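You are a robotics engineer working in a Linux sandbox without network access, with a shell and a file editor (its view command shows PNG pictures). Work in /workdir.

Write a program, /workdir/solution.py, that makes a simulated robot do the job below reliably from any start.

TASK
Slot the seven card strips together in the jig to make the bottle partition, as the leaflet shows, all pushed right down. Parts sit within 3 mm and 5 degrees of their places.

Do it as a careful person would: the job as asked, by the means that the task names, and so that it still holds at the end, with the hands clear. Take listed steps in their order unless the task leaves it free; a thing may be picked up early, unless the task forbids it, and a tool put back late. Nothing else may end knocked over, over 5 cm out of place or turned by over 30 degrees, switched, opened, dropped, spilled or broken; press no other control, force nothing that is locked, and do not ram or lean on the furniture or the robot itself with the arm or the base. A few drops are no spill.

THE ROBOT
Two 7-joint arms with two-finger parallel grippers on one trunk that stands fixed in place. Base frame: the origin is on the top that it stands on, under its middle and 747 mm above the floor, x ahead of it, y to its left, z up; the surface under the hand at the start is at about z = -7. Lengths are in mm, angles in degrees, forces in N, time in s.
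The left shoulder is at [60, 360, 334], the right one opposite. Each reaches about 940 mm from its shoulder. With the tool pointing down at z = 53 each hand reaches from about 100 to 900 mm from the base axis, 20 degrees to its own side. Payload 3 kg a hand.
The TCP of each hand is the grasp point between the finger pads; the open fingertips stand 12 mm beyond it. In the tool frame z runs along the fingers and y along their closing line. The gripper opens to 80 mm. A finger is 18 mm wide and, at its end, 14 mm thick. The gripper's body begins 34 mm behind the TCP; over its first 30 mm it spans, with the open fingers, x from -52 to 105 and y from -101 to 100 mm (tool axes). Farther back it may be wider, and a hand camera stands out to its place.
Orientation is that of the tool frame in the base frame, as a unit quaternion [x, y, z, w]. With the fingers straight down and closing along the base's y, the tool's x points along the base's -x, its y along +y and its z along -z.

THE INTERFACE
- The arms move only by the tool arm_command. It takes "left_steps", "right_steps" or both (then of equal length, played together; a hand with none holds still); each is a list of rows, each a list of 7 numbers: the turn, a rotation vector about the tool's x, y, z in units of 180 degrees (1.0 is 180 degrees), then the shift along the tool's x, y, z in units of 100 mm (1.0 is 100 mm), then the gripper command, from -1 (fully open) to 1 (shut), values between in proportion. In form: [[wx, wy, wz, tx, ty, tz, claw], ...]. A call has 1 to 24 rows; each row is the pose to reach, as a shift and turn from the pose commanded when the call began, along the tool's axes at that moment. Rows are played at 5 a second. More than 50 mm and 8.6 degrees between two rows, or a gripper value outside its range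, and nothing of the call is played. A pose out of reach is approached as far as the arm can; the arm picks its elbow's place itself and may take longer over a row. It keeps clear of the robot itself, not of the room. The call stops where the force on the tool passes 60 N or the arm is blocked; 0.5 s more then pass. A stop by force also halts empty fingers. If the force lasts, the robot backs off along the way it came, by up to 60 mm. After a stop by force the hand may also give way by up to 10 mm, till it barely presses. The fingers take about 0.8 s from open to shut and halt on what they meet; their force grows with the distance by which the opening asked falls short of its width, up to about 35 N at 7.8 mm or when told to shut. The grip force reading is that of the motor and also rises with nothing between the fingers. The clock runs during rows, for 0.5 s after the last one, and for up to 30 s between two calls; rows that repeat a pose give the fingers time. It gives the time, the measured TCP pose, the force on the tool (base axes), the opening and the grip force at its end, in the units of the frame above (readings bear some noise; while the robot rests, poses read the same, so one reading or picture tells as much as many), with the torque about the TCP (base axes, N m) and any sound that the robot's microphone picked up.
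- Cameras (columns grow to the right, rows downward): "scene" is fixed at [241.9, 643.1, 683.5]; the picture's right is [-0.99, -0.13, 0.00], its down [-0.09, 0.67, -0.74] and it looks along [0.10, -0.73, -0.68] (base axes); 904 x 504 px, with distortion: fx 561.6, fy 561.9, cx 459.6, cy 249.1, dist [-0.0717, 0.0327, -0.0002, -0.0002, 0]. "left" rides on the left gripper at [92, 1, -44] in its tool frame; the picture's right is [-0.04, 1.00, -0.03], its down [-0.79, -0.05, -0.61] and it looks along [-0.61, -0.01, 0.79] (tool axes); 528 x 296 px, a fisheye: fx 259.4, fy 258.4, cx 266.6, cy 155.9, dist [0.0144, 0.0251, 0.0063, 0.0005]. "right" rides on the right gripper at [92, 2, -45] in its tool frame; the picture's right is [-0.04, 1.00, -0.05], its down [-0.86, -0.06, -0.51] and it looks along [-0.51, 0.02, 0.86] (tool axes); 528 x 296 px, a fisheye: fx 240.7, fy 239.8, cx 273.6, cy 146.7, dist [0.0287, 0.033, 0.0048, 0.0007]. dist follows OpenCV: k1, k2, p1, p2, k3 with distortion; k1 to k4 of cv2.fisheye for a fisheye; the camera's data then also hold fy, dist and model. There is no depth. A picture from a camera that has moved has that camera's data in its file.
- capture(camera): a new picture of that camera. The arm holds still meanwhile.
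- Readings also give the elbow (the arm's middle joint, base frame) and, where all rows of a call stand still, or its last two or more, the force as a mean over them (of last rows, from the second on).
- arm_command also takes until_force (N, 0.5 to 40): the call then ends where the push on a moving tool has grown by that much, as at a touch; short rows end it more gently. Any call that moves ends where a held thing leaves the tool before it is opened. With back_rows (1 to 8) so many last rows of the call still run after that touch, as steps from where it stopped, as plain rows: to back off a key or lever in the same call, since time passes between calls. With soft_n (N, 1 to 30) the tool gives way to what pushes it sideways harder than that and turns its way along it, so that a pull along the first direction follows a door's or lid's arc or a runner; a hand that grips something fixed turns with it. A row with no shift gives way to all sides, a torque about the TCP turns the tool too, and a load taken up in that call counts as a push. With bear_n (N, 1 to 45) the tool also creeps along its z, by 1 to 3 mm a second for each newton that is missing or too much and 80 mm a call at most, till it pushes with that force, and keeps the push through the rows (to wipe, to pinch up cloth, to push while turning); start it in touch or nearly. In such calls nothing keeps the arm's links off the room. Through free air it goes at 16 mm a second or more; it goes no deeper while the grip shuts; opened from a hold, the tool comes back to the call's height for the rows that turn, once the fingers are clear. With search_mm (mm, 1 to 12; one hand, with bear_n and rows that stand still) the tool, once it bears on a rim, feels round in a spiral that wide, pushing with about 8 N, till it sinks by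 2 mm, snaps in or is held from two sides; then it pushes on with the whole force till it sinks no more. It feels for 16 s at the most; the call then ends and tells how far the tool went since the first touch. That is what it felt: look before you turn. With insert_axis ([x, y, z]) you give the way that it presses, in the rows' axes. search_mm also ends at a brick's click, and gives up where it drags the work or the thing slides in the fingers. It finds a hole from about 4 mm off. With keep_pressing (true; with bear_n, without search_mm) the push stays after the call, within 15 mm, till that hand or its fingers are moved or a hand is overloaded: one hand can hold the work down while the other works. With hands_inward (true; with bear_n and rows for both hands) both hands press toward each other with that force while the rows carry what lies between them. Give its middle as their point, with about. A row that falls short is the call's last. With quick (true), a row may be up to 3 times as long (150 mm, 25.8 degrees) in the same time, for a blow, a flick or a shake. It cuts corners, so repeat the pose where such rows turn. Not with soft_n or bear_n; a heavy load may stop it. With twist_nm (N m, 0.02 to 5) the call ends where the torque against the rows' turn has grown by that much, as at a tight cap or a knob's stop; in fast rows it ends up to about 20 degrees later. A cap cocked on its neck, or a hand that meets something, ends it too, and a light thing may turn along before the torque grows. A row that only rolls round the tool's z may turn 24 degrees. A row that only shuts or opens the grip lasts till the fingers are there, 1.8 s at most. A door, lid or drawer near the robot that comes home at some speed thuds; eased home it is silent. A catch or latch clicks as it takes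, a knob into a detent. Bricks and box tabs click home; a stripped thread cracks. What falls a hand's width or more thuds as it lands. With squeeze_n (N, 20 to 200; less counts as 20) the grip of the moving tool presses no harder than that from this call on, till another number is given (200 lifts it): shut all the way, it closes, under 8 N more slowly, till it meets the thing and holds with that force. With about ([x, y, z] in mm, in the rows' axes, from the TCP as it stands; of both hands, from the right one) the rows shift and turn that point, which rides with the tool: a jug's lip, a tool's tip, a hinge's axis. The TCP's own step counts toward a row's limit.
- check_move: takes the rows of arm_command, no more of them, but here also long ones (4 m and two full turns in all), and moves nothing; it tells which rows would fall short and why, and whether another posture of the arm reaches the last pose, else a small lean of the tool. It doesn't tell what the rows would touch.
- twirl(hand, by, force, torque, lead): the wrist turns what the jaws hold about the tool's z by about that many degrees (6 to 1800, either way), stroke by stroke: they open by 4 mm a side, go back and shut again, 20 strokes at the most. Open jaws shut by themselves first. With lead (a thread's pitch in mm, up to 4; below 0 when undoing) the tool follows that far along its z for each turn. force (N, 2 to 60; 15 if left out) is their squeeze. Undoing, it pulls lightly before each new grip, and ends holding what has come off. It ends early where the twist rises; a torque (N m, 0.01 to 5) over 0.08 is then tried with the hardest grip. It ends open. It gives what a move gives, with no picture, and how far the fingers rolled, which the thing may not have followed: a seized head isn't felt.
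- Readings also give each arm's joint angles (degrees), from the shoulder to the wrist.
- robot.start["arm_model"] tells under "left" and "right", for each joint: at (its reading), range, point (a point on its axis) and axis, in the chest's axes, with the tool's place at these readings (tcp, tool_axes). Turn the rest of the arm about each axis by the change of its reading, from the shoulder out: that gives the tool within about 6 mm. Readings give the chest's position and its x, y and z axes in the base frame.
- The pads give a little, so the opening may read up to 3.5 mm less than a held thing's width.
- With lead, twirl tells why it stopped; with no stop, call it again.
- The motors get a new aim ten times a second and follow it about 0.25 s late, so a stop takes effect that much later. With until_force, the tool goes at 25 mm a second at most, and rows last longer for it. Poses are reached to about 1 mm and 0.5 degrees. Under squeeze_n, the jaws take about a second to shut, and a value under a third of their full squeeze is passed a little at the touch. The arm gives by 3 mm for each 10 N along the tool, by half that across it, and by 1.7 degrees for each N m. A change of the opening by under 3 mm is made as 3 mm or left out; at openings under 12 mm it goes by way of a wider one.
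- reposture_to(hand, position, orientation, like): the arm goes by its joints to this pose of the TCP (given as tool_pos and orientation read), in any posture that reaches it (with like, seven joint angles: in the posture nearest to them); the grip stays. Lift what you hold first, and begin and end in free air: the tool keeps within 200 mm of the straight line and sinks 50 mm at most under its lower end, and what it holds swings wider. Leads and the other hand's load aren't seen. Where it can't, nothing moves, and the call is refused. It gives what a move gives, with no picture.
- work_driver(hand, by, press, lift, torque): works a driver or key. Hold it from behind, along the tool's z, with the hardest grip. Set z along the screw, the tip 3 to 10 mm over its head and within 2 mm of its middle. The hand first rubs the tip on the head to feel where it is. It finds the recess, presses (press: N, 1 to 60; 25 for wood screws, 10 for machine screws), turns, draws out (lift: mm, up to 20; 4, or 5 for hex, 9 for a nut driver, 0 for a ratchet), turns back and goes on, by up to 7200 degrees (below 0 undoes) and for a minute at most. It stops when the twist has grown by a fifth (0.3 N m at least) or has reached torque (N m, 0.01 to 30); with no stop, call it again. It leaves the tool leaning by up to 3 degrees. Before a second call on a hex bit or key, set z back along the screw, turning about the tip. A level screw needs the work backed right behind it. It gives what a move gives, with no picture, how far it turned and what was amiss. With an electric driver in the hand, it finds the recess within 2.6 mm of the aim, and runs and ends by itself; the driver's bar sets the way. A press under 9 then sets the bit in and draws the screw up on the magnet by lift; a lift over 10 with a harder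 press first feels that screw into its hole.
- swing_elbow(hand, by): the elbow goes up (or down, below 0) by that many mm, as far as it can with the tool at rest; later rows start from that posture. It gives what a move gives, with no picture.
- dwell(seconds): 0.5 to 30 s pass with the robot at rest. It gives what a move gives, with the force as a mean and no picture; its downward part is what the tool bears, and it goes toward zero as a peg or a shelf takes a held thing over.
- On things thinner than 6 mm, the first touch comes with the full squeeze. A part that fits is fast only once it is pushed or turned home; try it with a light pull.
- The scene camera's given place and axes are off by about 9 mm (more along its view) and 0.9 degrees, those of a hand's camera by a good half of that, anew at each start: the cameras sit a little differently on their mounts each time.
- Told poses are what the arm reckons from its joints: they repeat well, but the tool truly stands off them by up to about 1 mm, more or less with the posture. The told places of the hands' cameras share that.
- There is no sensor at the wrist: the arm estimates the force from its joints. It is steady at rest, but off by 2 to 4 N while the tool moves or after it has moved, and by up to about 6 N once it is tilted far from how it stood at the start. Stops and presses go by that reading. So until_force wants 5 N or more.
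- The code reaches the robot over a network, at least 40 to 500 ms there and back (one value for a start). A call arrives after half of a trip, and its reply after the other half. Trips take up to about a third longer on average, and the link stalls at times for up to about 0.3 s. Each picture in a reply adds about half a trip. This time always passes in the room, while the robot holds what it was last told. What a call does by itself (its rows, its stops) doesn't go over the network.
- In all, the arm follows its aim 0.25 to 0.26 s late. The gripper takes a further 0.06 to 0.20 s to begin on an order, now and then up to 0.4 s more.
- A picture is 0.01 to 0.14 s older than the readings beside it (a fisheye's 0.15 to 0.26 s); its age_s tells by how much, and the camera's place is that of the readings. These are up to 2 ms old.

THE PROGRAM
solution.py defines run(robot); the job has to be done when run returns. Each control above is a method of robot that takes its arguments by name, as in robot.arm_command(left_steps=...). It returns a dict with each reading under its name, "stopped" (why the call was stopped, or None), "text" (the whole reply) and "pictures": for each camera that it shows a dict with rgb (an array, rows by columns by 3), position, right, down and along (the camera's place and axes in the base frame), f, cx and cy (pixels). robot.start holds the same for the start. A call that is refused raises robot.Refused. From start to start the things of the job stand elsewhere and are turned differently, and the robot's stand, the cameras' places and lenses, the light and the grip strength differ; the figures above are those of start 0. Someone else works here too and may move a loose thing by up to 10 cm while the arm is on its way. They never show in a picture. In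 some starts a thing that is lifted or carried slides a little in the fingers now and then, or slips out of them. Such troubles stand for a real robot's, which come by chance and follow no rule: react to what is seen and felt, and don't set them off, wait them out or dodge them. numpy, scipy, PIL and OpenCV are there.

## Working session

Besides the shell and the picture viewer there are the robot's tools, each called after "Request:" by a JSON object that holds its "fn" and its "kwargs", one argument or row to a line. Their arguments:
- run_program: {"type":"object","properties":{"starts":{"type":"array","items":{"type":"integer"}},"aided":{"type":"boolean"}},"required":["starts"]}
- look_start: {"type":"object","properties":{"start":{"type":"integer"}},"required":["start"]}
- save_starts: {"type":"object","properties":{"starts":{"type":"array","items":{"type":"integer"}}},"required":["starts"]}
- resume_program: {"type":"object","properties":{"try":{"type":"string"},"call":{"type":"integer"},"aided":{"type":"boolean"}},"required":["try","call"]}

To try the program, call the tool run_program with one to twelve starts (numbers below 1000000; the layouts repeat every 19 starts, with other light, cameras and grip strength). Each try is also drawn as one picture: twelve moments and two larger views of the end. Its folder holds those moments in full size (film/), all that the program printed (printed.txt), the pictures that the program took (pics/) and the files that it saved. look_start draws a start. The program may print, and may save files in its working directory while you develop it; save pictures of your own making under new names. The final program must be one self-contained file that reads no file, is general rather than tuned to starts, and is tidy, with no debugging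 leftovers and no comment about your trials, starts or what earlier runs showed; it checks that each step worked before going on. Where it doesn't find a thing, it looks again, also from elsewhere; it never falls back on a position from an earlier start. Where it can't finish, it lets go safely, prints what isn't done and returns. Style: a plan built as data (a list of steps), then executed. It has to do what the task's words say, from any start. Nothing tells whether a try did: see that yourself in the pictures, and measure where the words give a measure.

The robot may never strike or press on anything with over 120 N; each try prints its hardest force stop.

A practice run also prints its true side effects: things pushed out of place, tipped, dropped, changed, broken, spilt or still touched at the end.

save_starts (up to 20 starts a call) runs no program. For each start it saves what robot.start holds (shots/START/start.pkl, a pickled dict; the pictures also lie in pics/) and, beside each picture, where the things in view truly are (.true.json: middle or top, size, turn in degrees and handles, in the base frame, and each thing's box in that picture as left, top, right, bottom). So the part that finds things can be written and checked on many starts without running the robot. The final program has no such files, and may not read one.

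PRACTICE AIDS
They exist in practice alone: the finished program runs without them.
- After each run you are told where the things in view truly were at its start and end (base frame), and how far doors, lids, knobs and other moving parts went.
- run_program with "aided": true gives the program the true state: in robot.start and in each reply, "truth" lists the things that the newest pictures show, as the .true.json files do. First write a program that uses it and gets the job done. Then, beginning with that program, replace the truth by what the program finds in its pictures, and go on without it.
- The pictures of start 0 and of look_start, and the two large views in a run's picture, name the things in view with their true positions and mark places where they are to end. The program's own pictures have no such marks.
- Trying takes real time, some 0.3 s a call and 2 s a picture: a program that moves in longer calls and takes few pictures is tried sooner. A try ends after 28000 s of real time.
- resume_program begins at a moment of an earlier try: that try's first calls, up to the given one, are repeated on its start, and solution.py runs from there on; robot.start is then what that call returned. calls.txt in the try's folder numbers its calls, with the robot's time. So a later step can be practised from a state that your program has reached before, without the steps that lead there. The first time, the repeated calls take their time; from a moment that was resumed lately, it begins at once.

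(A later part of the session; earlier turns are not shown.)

View /workdir/v/sc0.png

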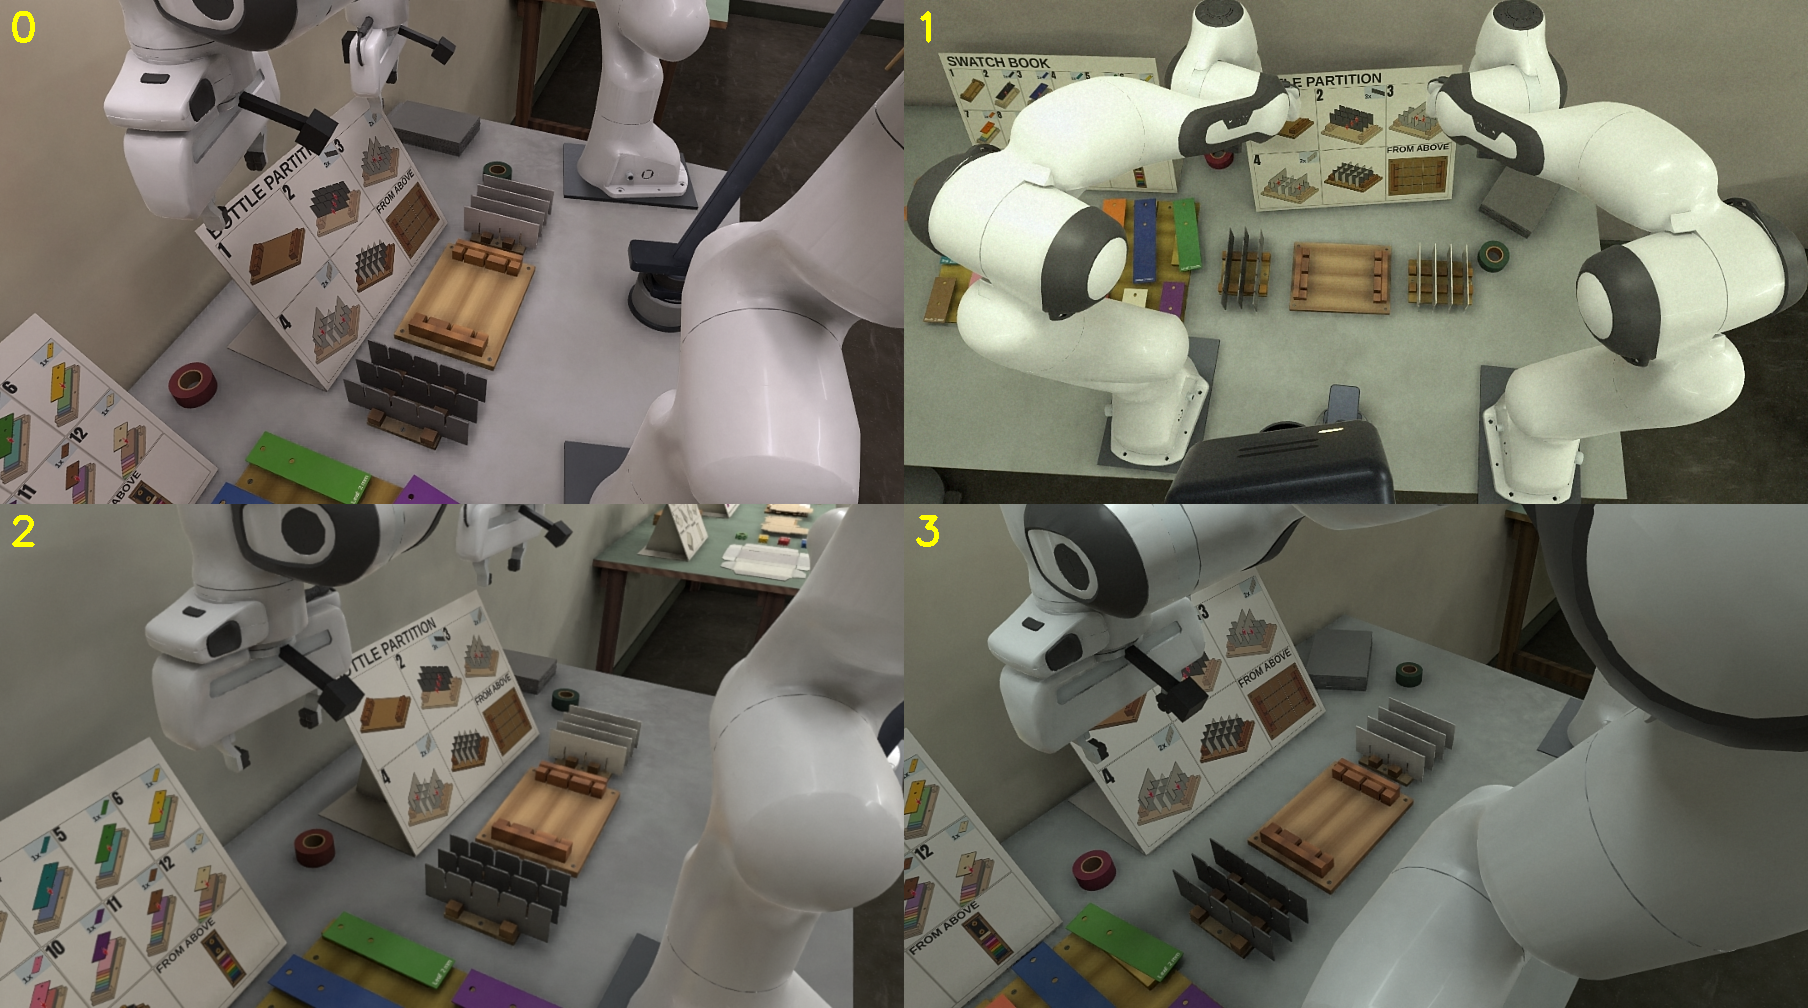

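View /workdir/v/sc1.png

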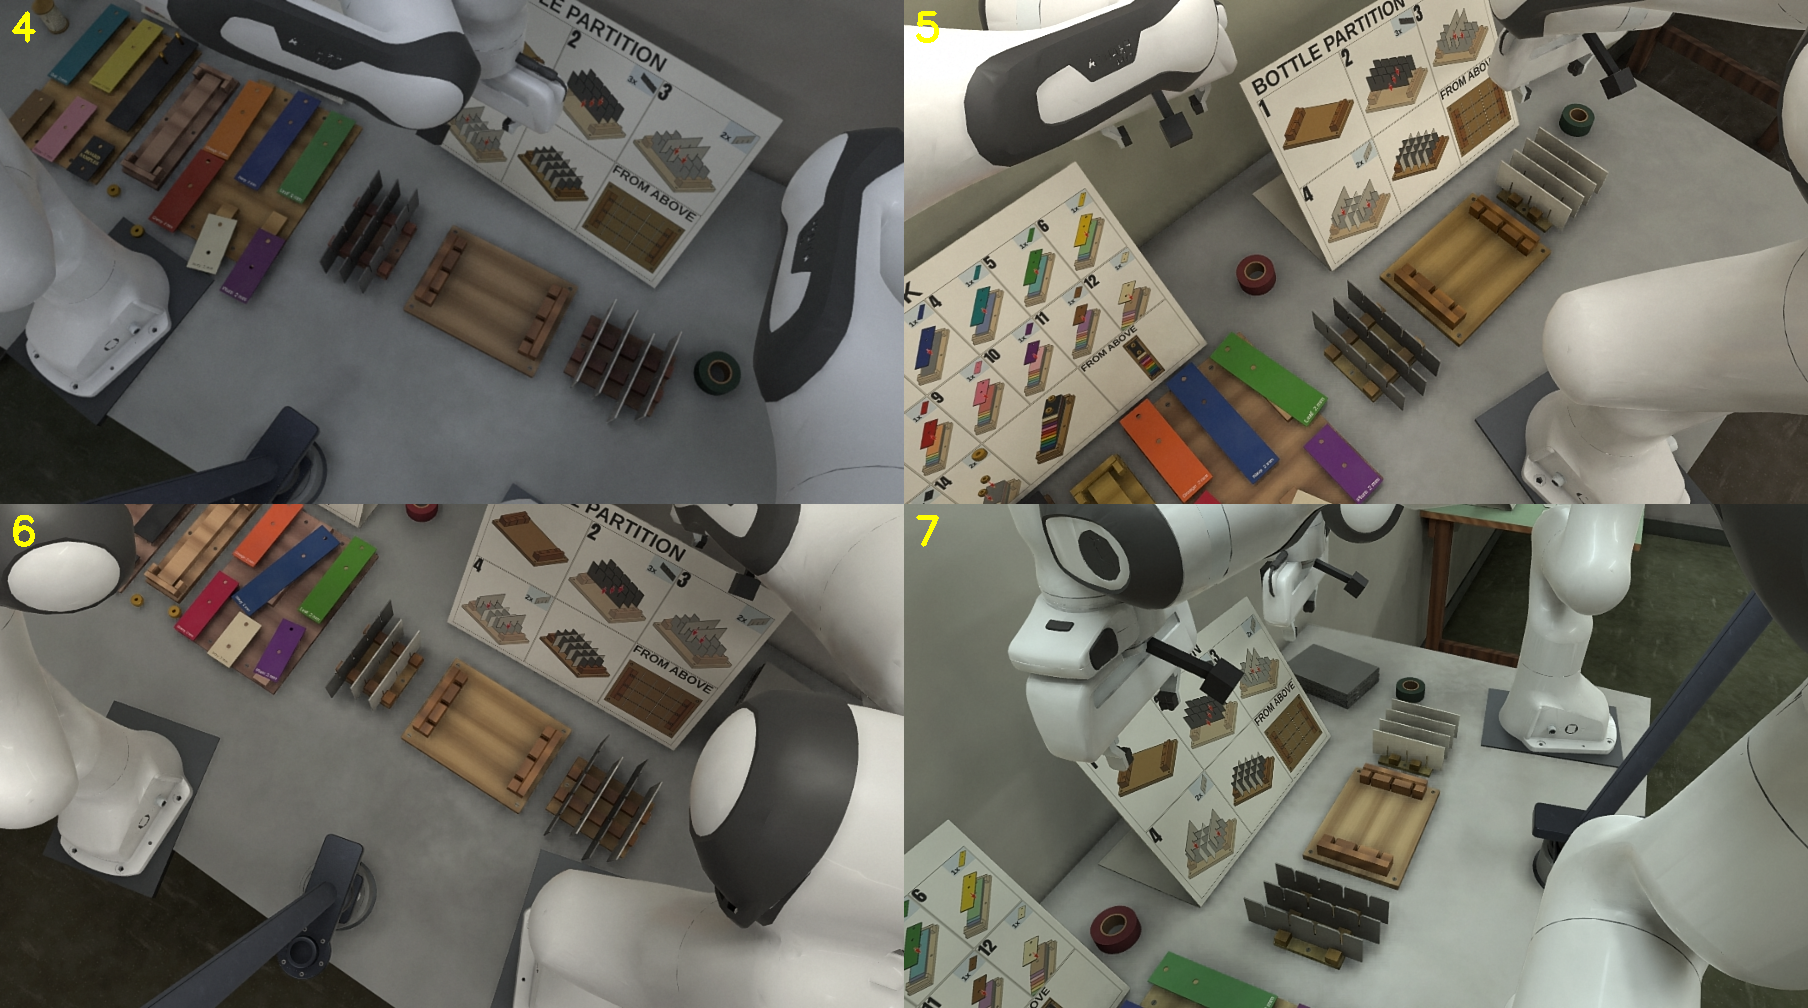

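View /workdir/v/sc2.png

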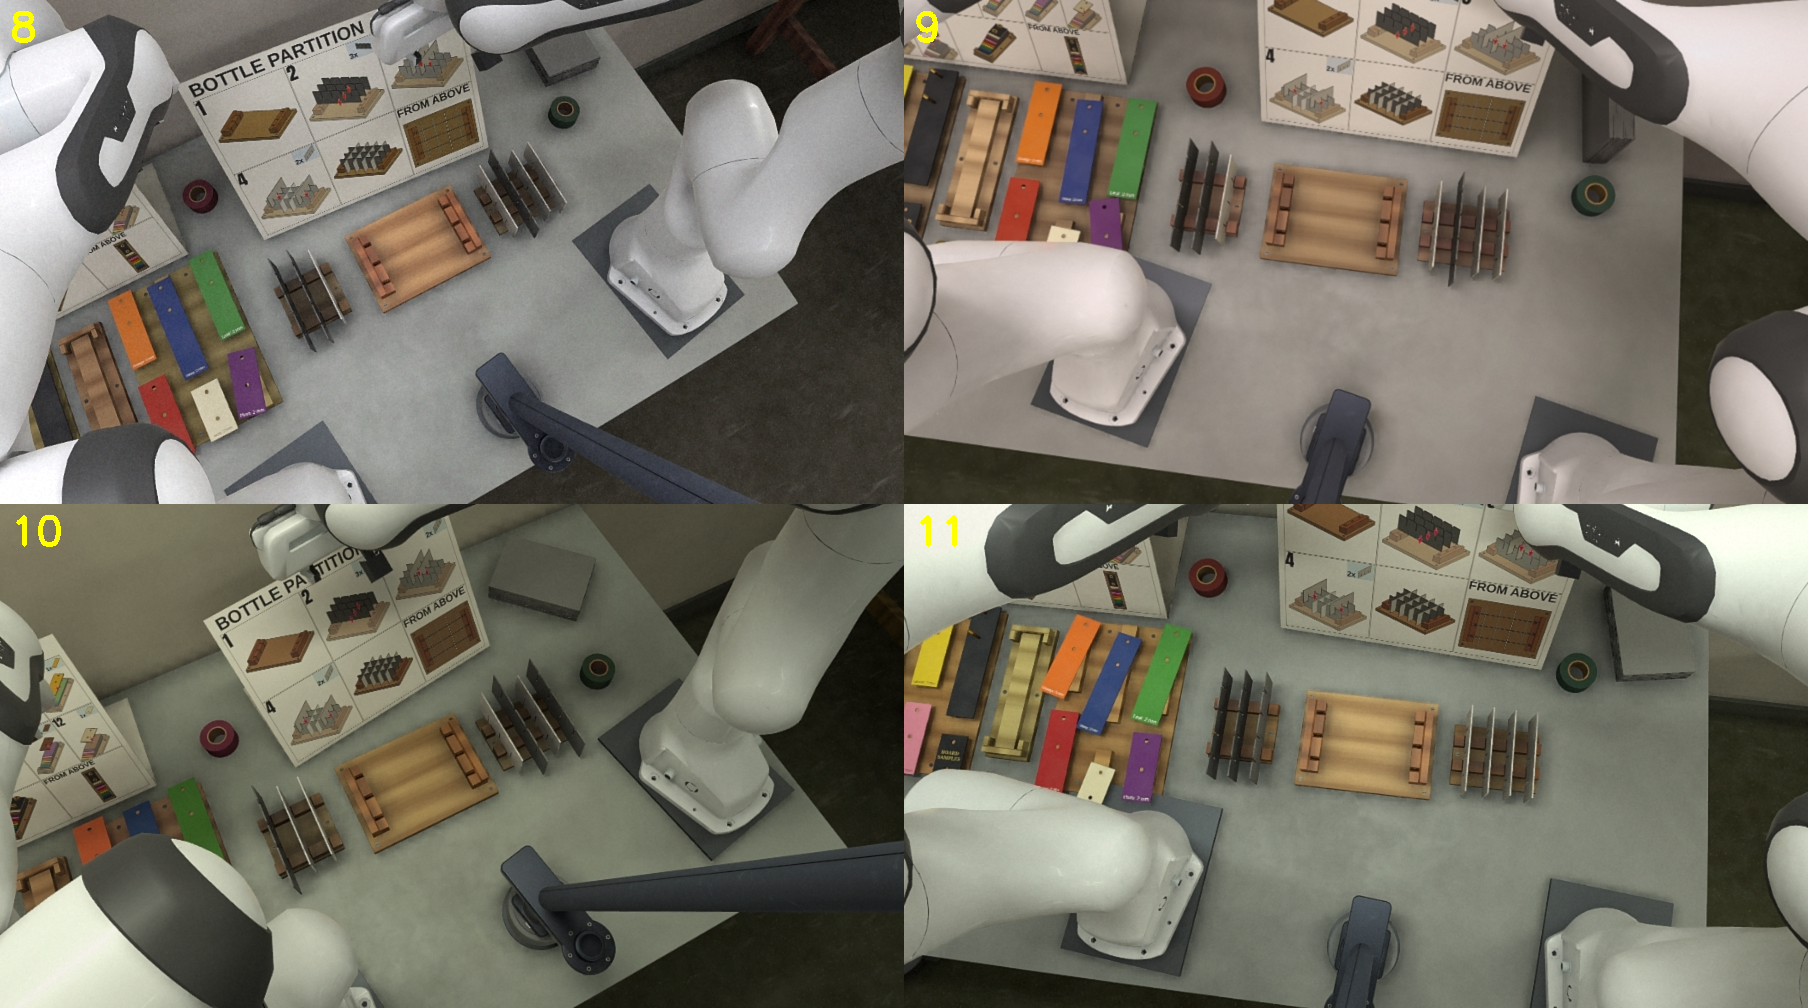

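View /workdir/v/sc3.png

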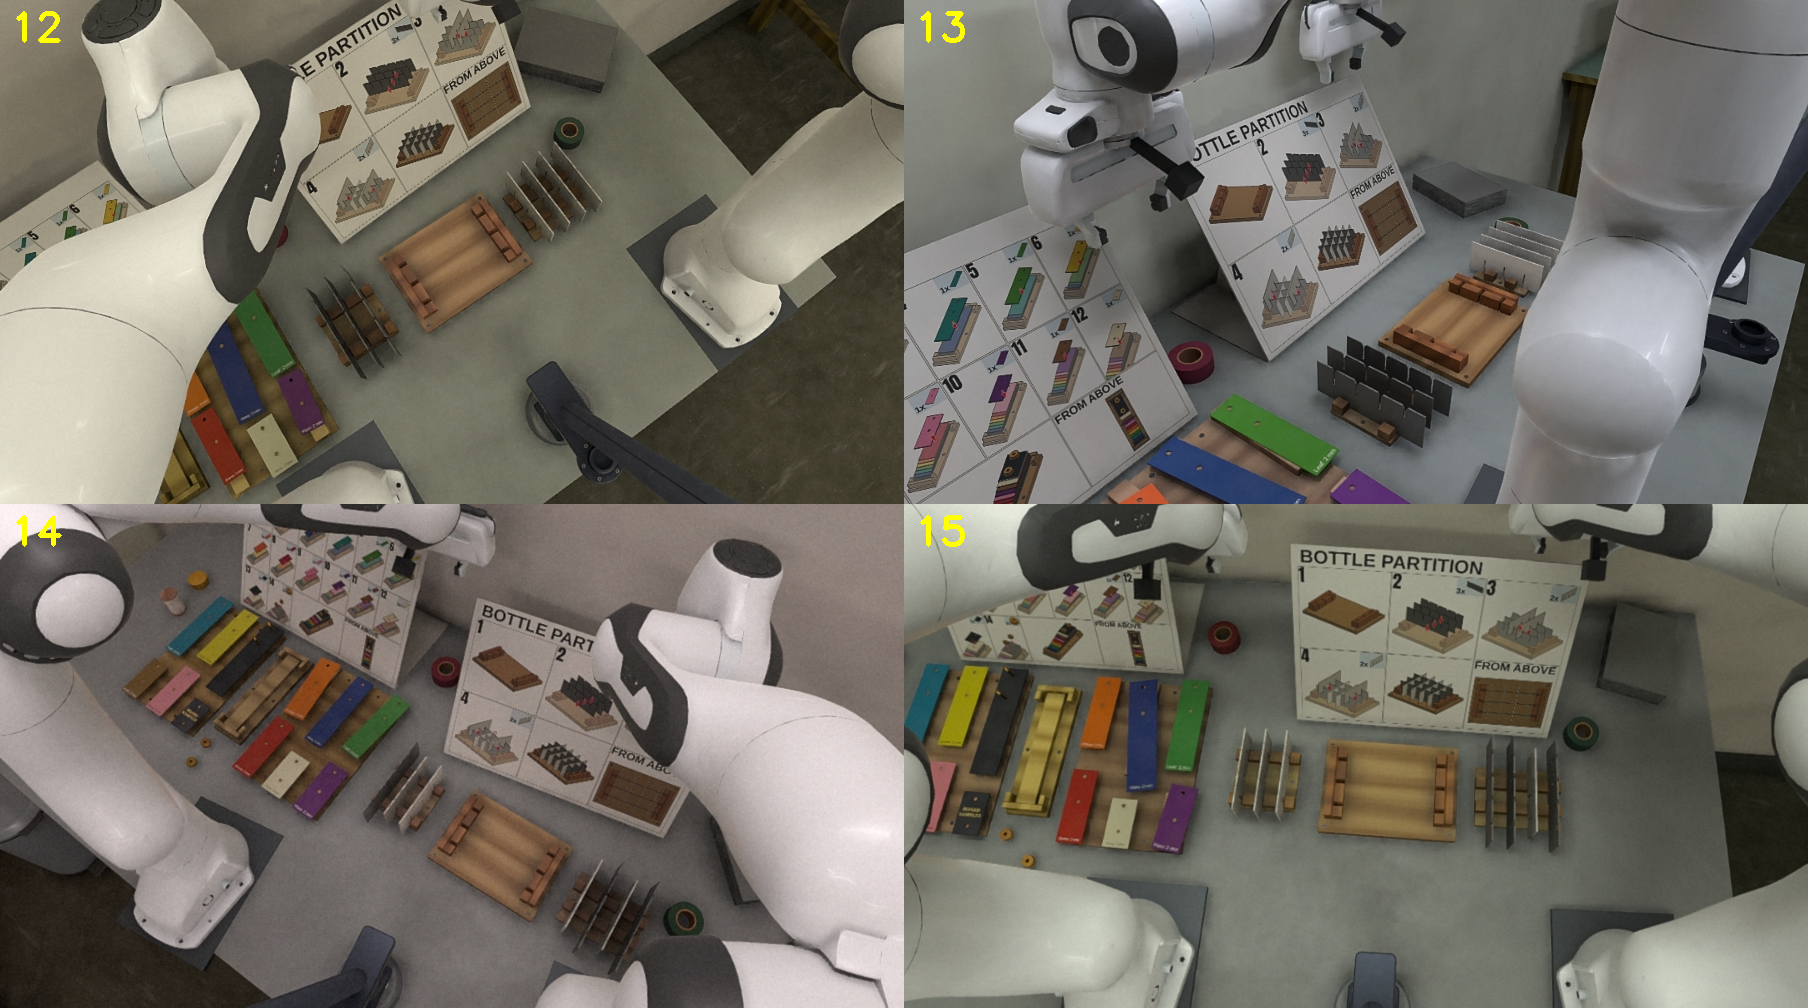

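View /workdir/v/sc4.png

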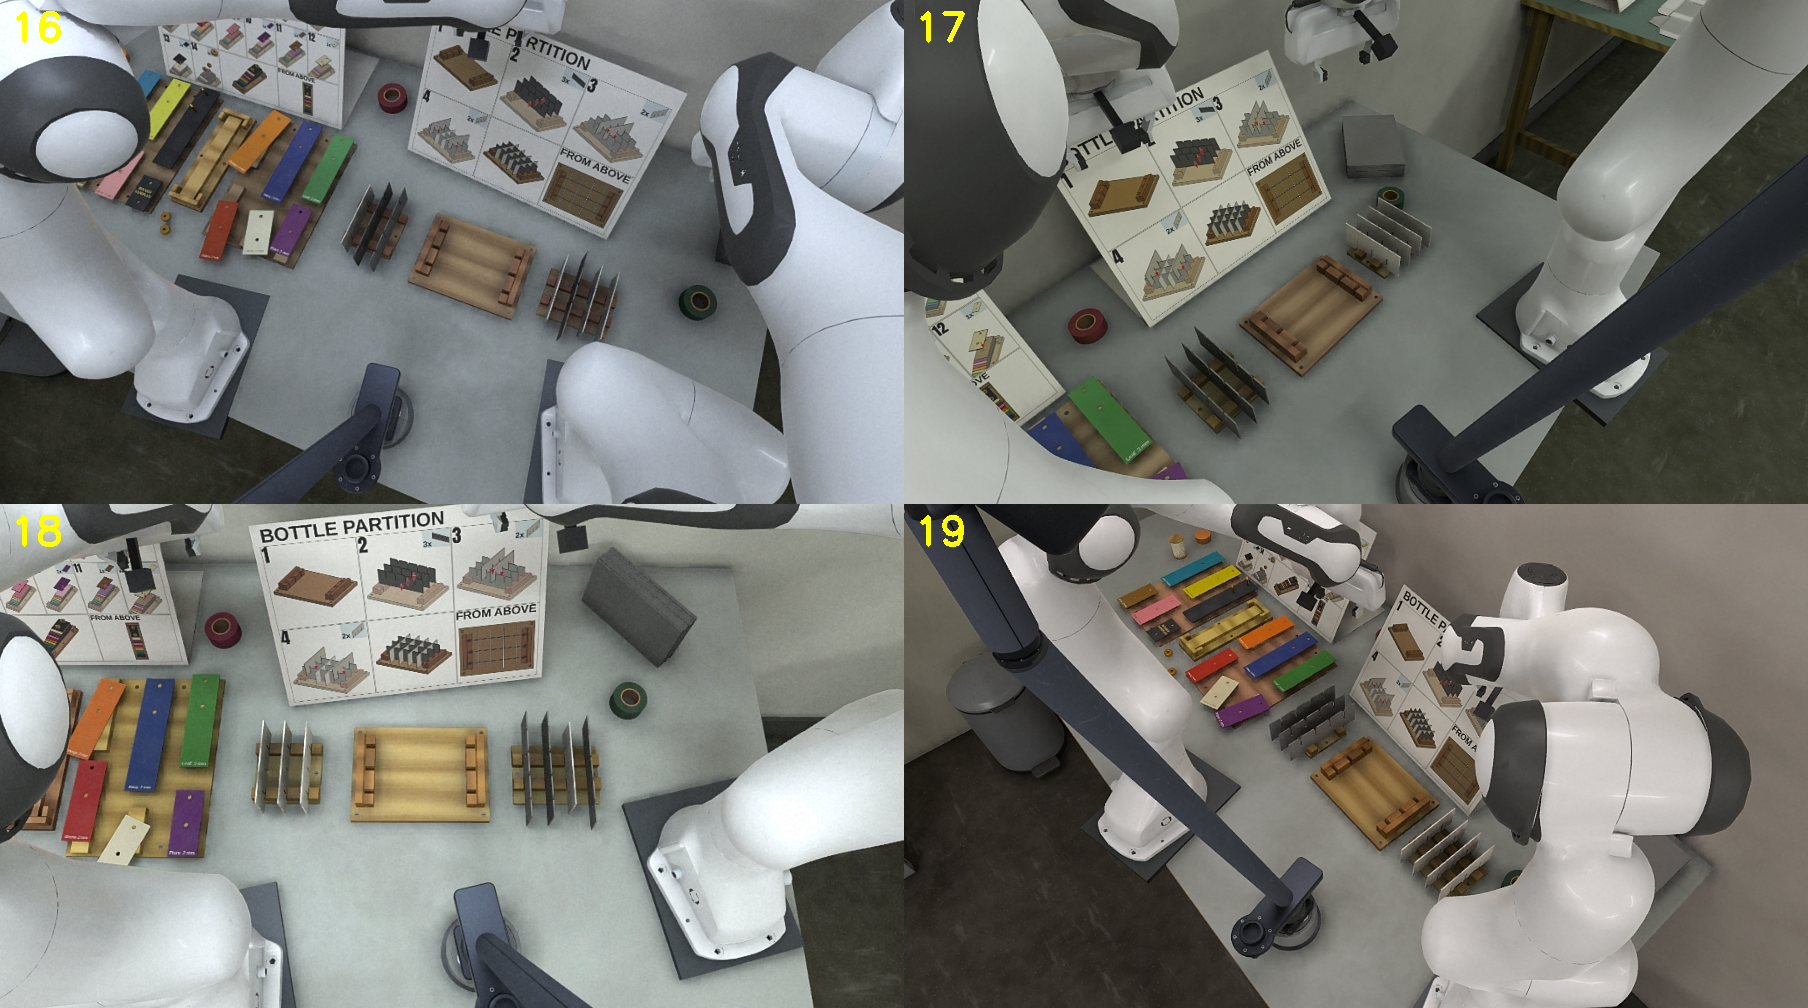

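```bash
cd /workdir; mkdir -p dev; cat > dev/base.py <<'EOF'
import numpy as np, cv2, pickle
from scipy.spatial.transform import Rotation as Rot

DOWN = np.array([[-1.,0,0],[0,1,0],[0,0,-1]])
def rz(d): return Rot.from_euler('z', d, degrees=True).as_matrix()
def down(yaw, pitch=0., roll=0.):
    return rz(yaw) @ DOWN @ Rot.from_euler('y', pitch, degrees=True).as_matrix() @ Rot.from_euler('x', roll, degrees=True).as_matrix()

class Arm:
    def __init__(s, robot, side, log):
        s.robot, s.side, s.log = robot, side, log
        s.take(robot.start)
        s.claw = 1 - s.gap/40
        s.cp, s.cR = s.p.copy(), s.R.copy()
    def take(s, r):
        s.r = r
        s.p = np.array(r[s.side+'_tool_pos'], float)
        s.R = Rot.from_quat(r[s.side+'_orientation']).as_matrix()
        s.F = np.array(r[s.side+'_wrist_force'], float)
        s.gap = r[s.side+'_finger_gap']
        s.q = r[s.side+'_joint angles']
    def go(s, p, R=None, gap=None, step=40, hold=0, **kw):
        p = np.array(p, float)
        R = s.cR if R is None else R
        if gap is not None: s.claw = 1-gap/40
        while True:
            d = s.cR.T @ (p - s.cp); w = Rot.from_matrix(s.cR.T @ R).as_rotvec(degrees=True)
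            n = max(1, int(np.ceil(max(np.linalg.norm(d)/step, np.linalg.norm(w)/8))))
            m = min(n, 24-hold)
            rows = [[*(w*k/n/180), *(d*k/n/100), s.claw] for k in range(1, m+1)]
            rows += [rows[-1]]*hold
            r = s.robot.arm_command(**{s.side+'_steps': [[float(x) for x in a] for a in rows]}, **kw)
            s.take(r)
            s.cp = s.cp + s.cR @ d*m/n; s.cR = s.cR @ Rot.from_rotvec(w*m/n, degrees=True).as_matrix()
            print(s.side, 't', r['time'], 'cmd', s.cp.round(1), 'err', (s.p-s.cp).round(2), Rot.from_matrix(s.R@s.cR.T).as_rotvec(degrees=True).round(2), 'F', s.F, 'gap', s.gap, 'q', s.q, r['stopped'], list(r.get('pictures', {})))
            if r['stopped']:
                s.cp, s.cR = s.p.copy(), s.R.copy()
                return r
            if m == n: return r
    def shot(s, tag=''):
        r = s.robot.capture(camera=s.side)
        pic = dict(r['pictures'][s.side]); pic['tag']=tag; pic['side']=s.side
        pic['tp'], pic['tR'], pic['q'], pic['gap'] = s.p.copy(), s.R.copy(), s.q, s.gap
        pic['truth'] = r.get('truth'); pic['text']=r['text']
        s.log.append(pic)
        return pic
EOF
cat > dev/e1.py <<'EOF'
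def run(robot):
    log=[]
    L=Arm(robot,'left',log); Rr=Arm(robot,'right',log)
    print(robot.start.get('truth'))
    J=np.array([312.5,41.5,0]); yaw=-14
    M=rz(yaw)
    Rr.go([400,-350,330],down(0))
    print(Rr.r['text'])
    L.go(J+M@[60,0,300],down(yaw),hold=1); print(L.shot('high')['text'])
    L.go(J+M@[100,0,290],down(yaw,-15),hold=1); L.shot('leaf')
    L.go(J+M@[30,0,200],down(yaw,20),hold=1); L.shot('mid')
    L.go(J+M@[10,0,110],down(yaw),gap=0,hold=1); L.shot('low')
    L.go(J+M@[0,0,110],down(yaw-90),hold=1); L.shot('low-90')
    L.go(J+M@[0,-70,50],down(yaw-90),gap=80,hold=1); L.shot('comb')
    L.go(J+M@[0,-100,90],down(yaw-90),gap=80,hold=1); L.shot('comb')
    L.go(J+M@[0,30,45],down(yaw-90),gap=80,hold=1); L.shot('comb2')
    L.go(J+M@[0,30,110],down(yaw-90),gap=80,hold=1)
    L.go(J+M@[0,180,90],down(yaw-90),gap=80,hold=1); L.shot('longs')
    L.go(J+M@[10,195,110],down(yaw),gap=20,hold=1); L.shot('longs2')
    robot.capture(camera='scene')
    L.go([400,350,330],down(0))
    Rr.go(J+M@[10,-210,130],down(yaw),hold=1); Rr.shot('shorts')
    Rr.go(J+M@[0,-210,90],down(yaw+90),hold=1); Rr.shot('shorts2')
    Rr.go(J+M@[0,0,110],down(yaw+90),hold=1); Rr.shot('jig')
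    robot.capture(camera='scene')
    pickle.dump(log,open('log.pkl','wb'))
EOF
cat dev/base.py dev/e1.py > solution.py
```

```text
(no output)
```

Request:
{"fn": "run_program", "kwargs": {
  "starts": [0],
  "aided": true
}}

```text
start 0: the program ran to its end; ended at 34 s after 31 calls; force stops 0; side effects: none; picture: runs/002_start0/film.png
truly, at the start (base frame, mm): long strip middle [367.0, 263.0, 29.0], turned -14.0 degrees; long strip middle [359.0, 230.0, 29.0], turned -14.0 degrees; long strip middle [351.0, 197.0, 29.0], turned -14.0 degrees; short strip middle [274.0, -114.0, 29.0], turned -14.0 degrees; short strip middle [266.0, -147.0, 29.0], turned -14.0 degrees; short strip middle [258.0, -179.0, 29.0], turned -14.0 degrees; short strip middle [250.0, -212.0, 29.0], turned -14.0 degrees; leaflet middle [516.0, 14.0, 118.0], turned -107.0 degrees; spine cloth roll middle [293.0, -301.0, 6.0], turned -115.0 degrees; green swatch middle [473.0, 347.0, 12.0], turned -104.0 degrees; spine cloth roll middle [673.0, 253.0, 6.0], turned -106.0 degrees; blue swatch middle [481.0, 424.0, 12.0], turned -104.0 degrees; cut board pile middle [454.0, -457.0, 10.0], turned -16.0 degrees; purple swatch middle [300.0, 384.0, 12.0], turned -115.0 degrees; orange swatch middle [516.0, 502.0, 12.0], turned -106.0 degrees
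truly, at the end (base frame, mm): long strip middle [367.0, 263.0, 29.0], turned -14.0 degrees; long strip middle [359.0, 230.0, 29.0], turned -14.0 degrees; long strip middle [351.0, 197.0, 29.0], turned -14.0 degrees; short strip middle [274.0, -114.0, 29.0], turned -14.0 degrees; short strip middle [266.0, -147.0, 29.0], turned -14.0 degrees; short strip middle [258.0, -179.0, 29.0], turned -14.0 degrees; short strip middle [250.0, -212.0, 29.0], turned -14.0 degrees; leaflet middle [516.0, 14.0, 118.0], turned -107.0 degrees; green swatch middle [473.0, 347.0, 12.0], turned -104.0 degrees; purple swatch middle [300.0, 384.0, 12.0], turned -115.0 degrees; blue swatch middle [481.0, 424.0, 12.0], turned -104.0 degrees; cream swatch middle [310.0, 460.0, 12.0], turned -81.0 degrees; spine cloth roll middle [293.0, -301.0, 6.0], turned -115.0 degrees; red swatch middle [360.0, 532.0, 12.0], turned -104.0 degrees; orange swatch middle [516.0, 502.0, 12.0], turned -106.0 degrees; binding nut middle [297.0, 602.0, -2.0], turned 88.0 degrees
: [-0.1, 0.1, 334.1]
chest axes: [[1.0, -0.0001, 0.0], [0.0001, 1.0, 0.0], [0.0, 0.0, 1.0]]
left t 4.0 cmd [370.7  27.  300. ] err [-0.72 -0.28 -0.1 ] [ 0.33 -0.16  0.11] F [ 0.3  0.1 -1.1] gap 80.0 q [23.4, -14.7, 23.0, 138.6, 6.6, 55.3, 28.0] None []
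taken
left t 5.3 cmd [409.5  17.3 290. ] err [ 0.27 -0.01 -0.2 ] [-0.17 -0.15  0.19] F [-0.5  1.4 -0.9] gap 80.0 q [20.0, -13.6, 25.9, 143.2, -3.5, 36.2, 34.8] None []
left t 7.2 cmd [341.6  34.2 200. ] err [ 0.09 -0.64 -0.1 ] [0.01 0.2  0.  ] F [-0.9 -0.2  0.8] gap 80.0 q [22.4, 0.9, 23.0, 136.6, 11.7, 60.4, 24.1] None []
left t 8.8 cmd [322.2  39.1 110. ] err [ 0.3  -0.08  0.3 ] [-0.1   0.13  0.11] F [ 0.  -0.8  0.1] gap 0.0 q [25.8, 4.9, 23.9, 153.6, -5.0, 22.0, 40.3] None []
left t 12.1 cmd [312.5  41.5 110. ] err [ 0.1 -0.1 -0.2] [0.27 0.21 0.03] F [-0.3  0.9  0. ] gap 0.0 q [18.7, 4.2, 31.7, 154.8, -5.9, 22.0, -48.1] None []
left t 13.6 cmd [295.6 -26.4  50. ] err [ 0.13  0.22 -0.6 ] [0.27 0.21 0.19] F [-1.5  1.6  0.3] gap 79.8 q [31.9, 21.5, 22.0, 143.9, -26.1, 18.1, -26.3] None []
left t 15.0 cmd [288.3 -55.5  90. ] err [ 0.59 -0.07  0.2 ] [0.27 0.21 0.19] F [ 0.8  1.4 -1.2] gap 79.8 q [30.1, 17.2, 28.3, 141.4, -19.3, 24.9, -28.9] None []
left t 16.7 cmd [319.8  70.6  45. ] err [ 0.14  0.29 -0.  ] [0.02 0.16 0.03] F [-0.7 -0.9 -0.3] gap 79.8 q [22.7, 16.2, 18.9, 155.1, -27.9, 10.9, -35.5] None []
left t 18.0 cmd [319.8  70.6 110. ] err [-0.26  0.09 -0.2 ] [0.02 0.16 0.19] F [0.4 0.7 0.4] gap 79.8 q [11.2, 1.7, 36.3, 158.2, -2.5, 20.7, -54.0] None []
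left t 19.6 cmd [356.  216.2  90. ] err [-0.75  0.05 -0.1 ] [0.02 0.16 0.03] F [ 0.2 -1.5  0.4] gap 79.8 q [1.8, -1.8, 25.1, 168.4, 3.5, 13.4, -80.4] None []
left t 22.9 cmd [369.4 228.3 110. ] err [0.02 0.11 0.  ] [-0.14 -0.21  0.22] F [ 0.2 -0.6 -0.8] gap 19.6 q [-4.2, -6.5, 30.2, 167.6, 10.7, 18.0, 1.8] None []
left t 25.2 cmd [400. 350. 330.] err [-0.6  0.2  0. ] [ 0.    0.   -0.23] F [-0.5 -1.1 -0.9] gap 19.6 q [-12.9, -38.9, 13.4, 154.2, 9.3, 64.3, -6.6] None []
right t 27.9 cmd [ 271.4 -164.7  130. ] err [-0.3   0.08 -0.1 ] [ 0.01  0.11 -0.14] F [ 1.  -1.1 -2.2] gap 80.0 q [-0.4, -27.8, 58.3, 173.0, 48.6, 32.1, 24.9] None []
right t 31.3 cmd [ 261.7 -162.3   90. ] err [ 0.5  -0.04  0.3 ] [0.25 0.05 0.03] F [ 1.   0.  -2.3] gap 80.0 q [-6.4, -12.4, 65.2, 173.7, 45.5, 16.1, -62.0] None []
right t 33.5 cmd [312.5  41.5 110. ] err [ 0.1 -0.1 -0.7] [-0.05  0.25 -0.13] F [-0.2 -0.8 -2.4] gap 80.0 q [-63.9, -21.7, 125.8, 140.5, 35.3, 31.5, -43.2] None []
```

```bash
cd /workdir; ls runs/002_start0 runs/002_start0/pics; head -c 3000 runs/002_start0/printed.txt | tail -c 800; cat runs/002_start0/calls.txt | head -8; cat > dev/mont.py <<'EOF'
import sys,pickle,cv2,numpy as np
def mont(ims,cols,out,sc=1.0):
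    ims=[cv2.resize(i,None,fx=sc,fy=sc,interpolation=cv2.INTER_CUBIC if sc>=1 else cv2.INTER_AREA) for i in ims]
    H=max(i.shape[0] for i in ims);W=max(i.shape[1] for i in ims)
    ims=[cv2.copyMakeBorder(i,0,H-i.shape[0],0,W-i.shape[1],0) for i in ims]
    while len(ims)%cols: ims.append(np.zeros_like(ims[0]))
    cv2.imwrite(out,np.vstack([np.hstack(ims[k:k+cols]) for k in range(0,len(ims),cols)])[:,:,::-1])
if __name__=='__main__':
    log=pickle.load(open(sys.argv[1]+'/log.pkl','rb'))
    idx=eval(sys.argv[2])
    mont([log[i]['rgb'] for i in idx],int(sys.argv[3]),sys.argv[5] if len(sys.argv)>5 else 'v/m.png',float(sys.argv[4]))
EOF
python3 dev/mont.py runs/002_start0 "[0,1,2,3]" 2 1.8 v/m1.png; python3 dev/mont.py runs/002_start0 "[4,5,6,7]" 2 1.8 v/m2.png;python3 dev/mont.py runs/002_start0 "[8,9,10,11]" 2 1.8 v/m3.png
```

```text
runs/002_start0:
calls.txt
film
film.png
log.pkl
pics
printed.txt
solution.py

runs/002_start0/pics:
000_left.json
000_left.png
000_right.json
000_right.png
000_scene.json
000_scene.png
003_left.json
003_left.png
006_left.json
006_left.png
008_left.json
008_left.png
010_left.json
010_left.png
013_left.json
013_left.png
015_left.json
015_left.png
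017_left.json
017_left.png
019_left.json
019_left.png
023_left.json
023_left.png
025_left.json
025_left.png
026_scene.json
026_scene.png
029_right.json
029_right.png
032_right.json
032_right.png
034_right.json
034_right.png
035_scene.json
035_scene.png
 [11.6, -38.3, -9.4, 154.3, -6.2, 63.8, 6.9] None []
time: 1.8
left_tool_pos: [521.2, 227.8, 349.8]
left_orientation: [0.0, 1.0, 0.0, 0.0]
left_wrist_force: [0.1, -0.4, 1.4]
left_torque: [0.15, -0.04, 0.03]
left_finger_gap: 80.0
left_grip_force: 0.1
left_joint angles: [9.5, -12.4, 6.2, 129.8, 1.5, 62.6, 14.8]
left_elbow: [71.0, 349.0, 659.8]
right_tool_pos: [399.4, -350.4, 329.7]
right_orientation: [-0.001, 1.0, 0.002, 0.0]
right_wrist_force: [-0.2, 0.7, -1.4]
right_torque: [-0.01, 0.06, -0.09]
right_finger_gap: 80.0
right_grip_force: 0.2
right_joint angles: [11.6, -38.3, -9.4, 154.3, -6.2, 63.8, 6.9]
right_elbow: [-67.1, -399.9, 632.1]
right joints allow a turn about the tool's z of: [170.0, -270.0]
chest position: [-0.1, 0.1, 334.1]
chest axes: [[1.0, -0.0001, 0.0], [0.0001, 1.0, 0.0], [1 1.8 s arm_command
2 4.0 s arm_command
3 4.1 s capture
4 5.3 s arm_command
5 5.4 s capture
6 7.2 s arm_command
7 7.3 s capture
8 8.8 s arm_command
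```

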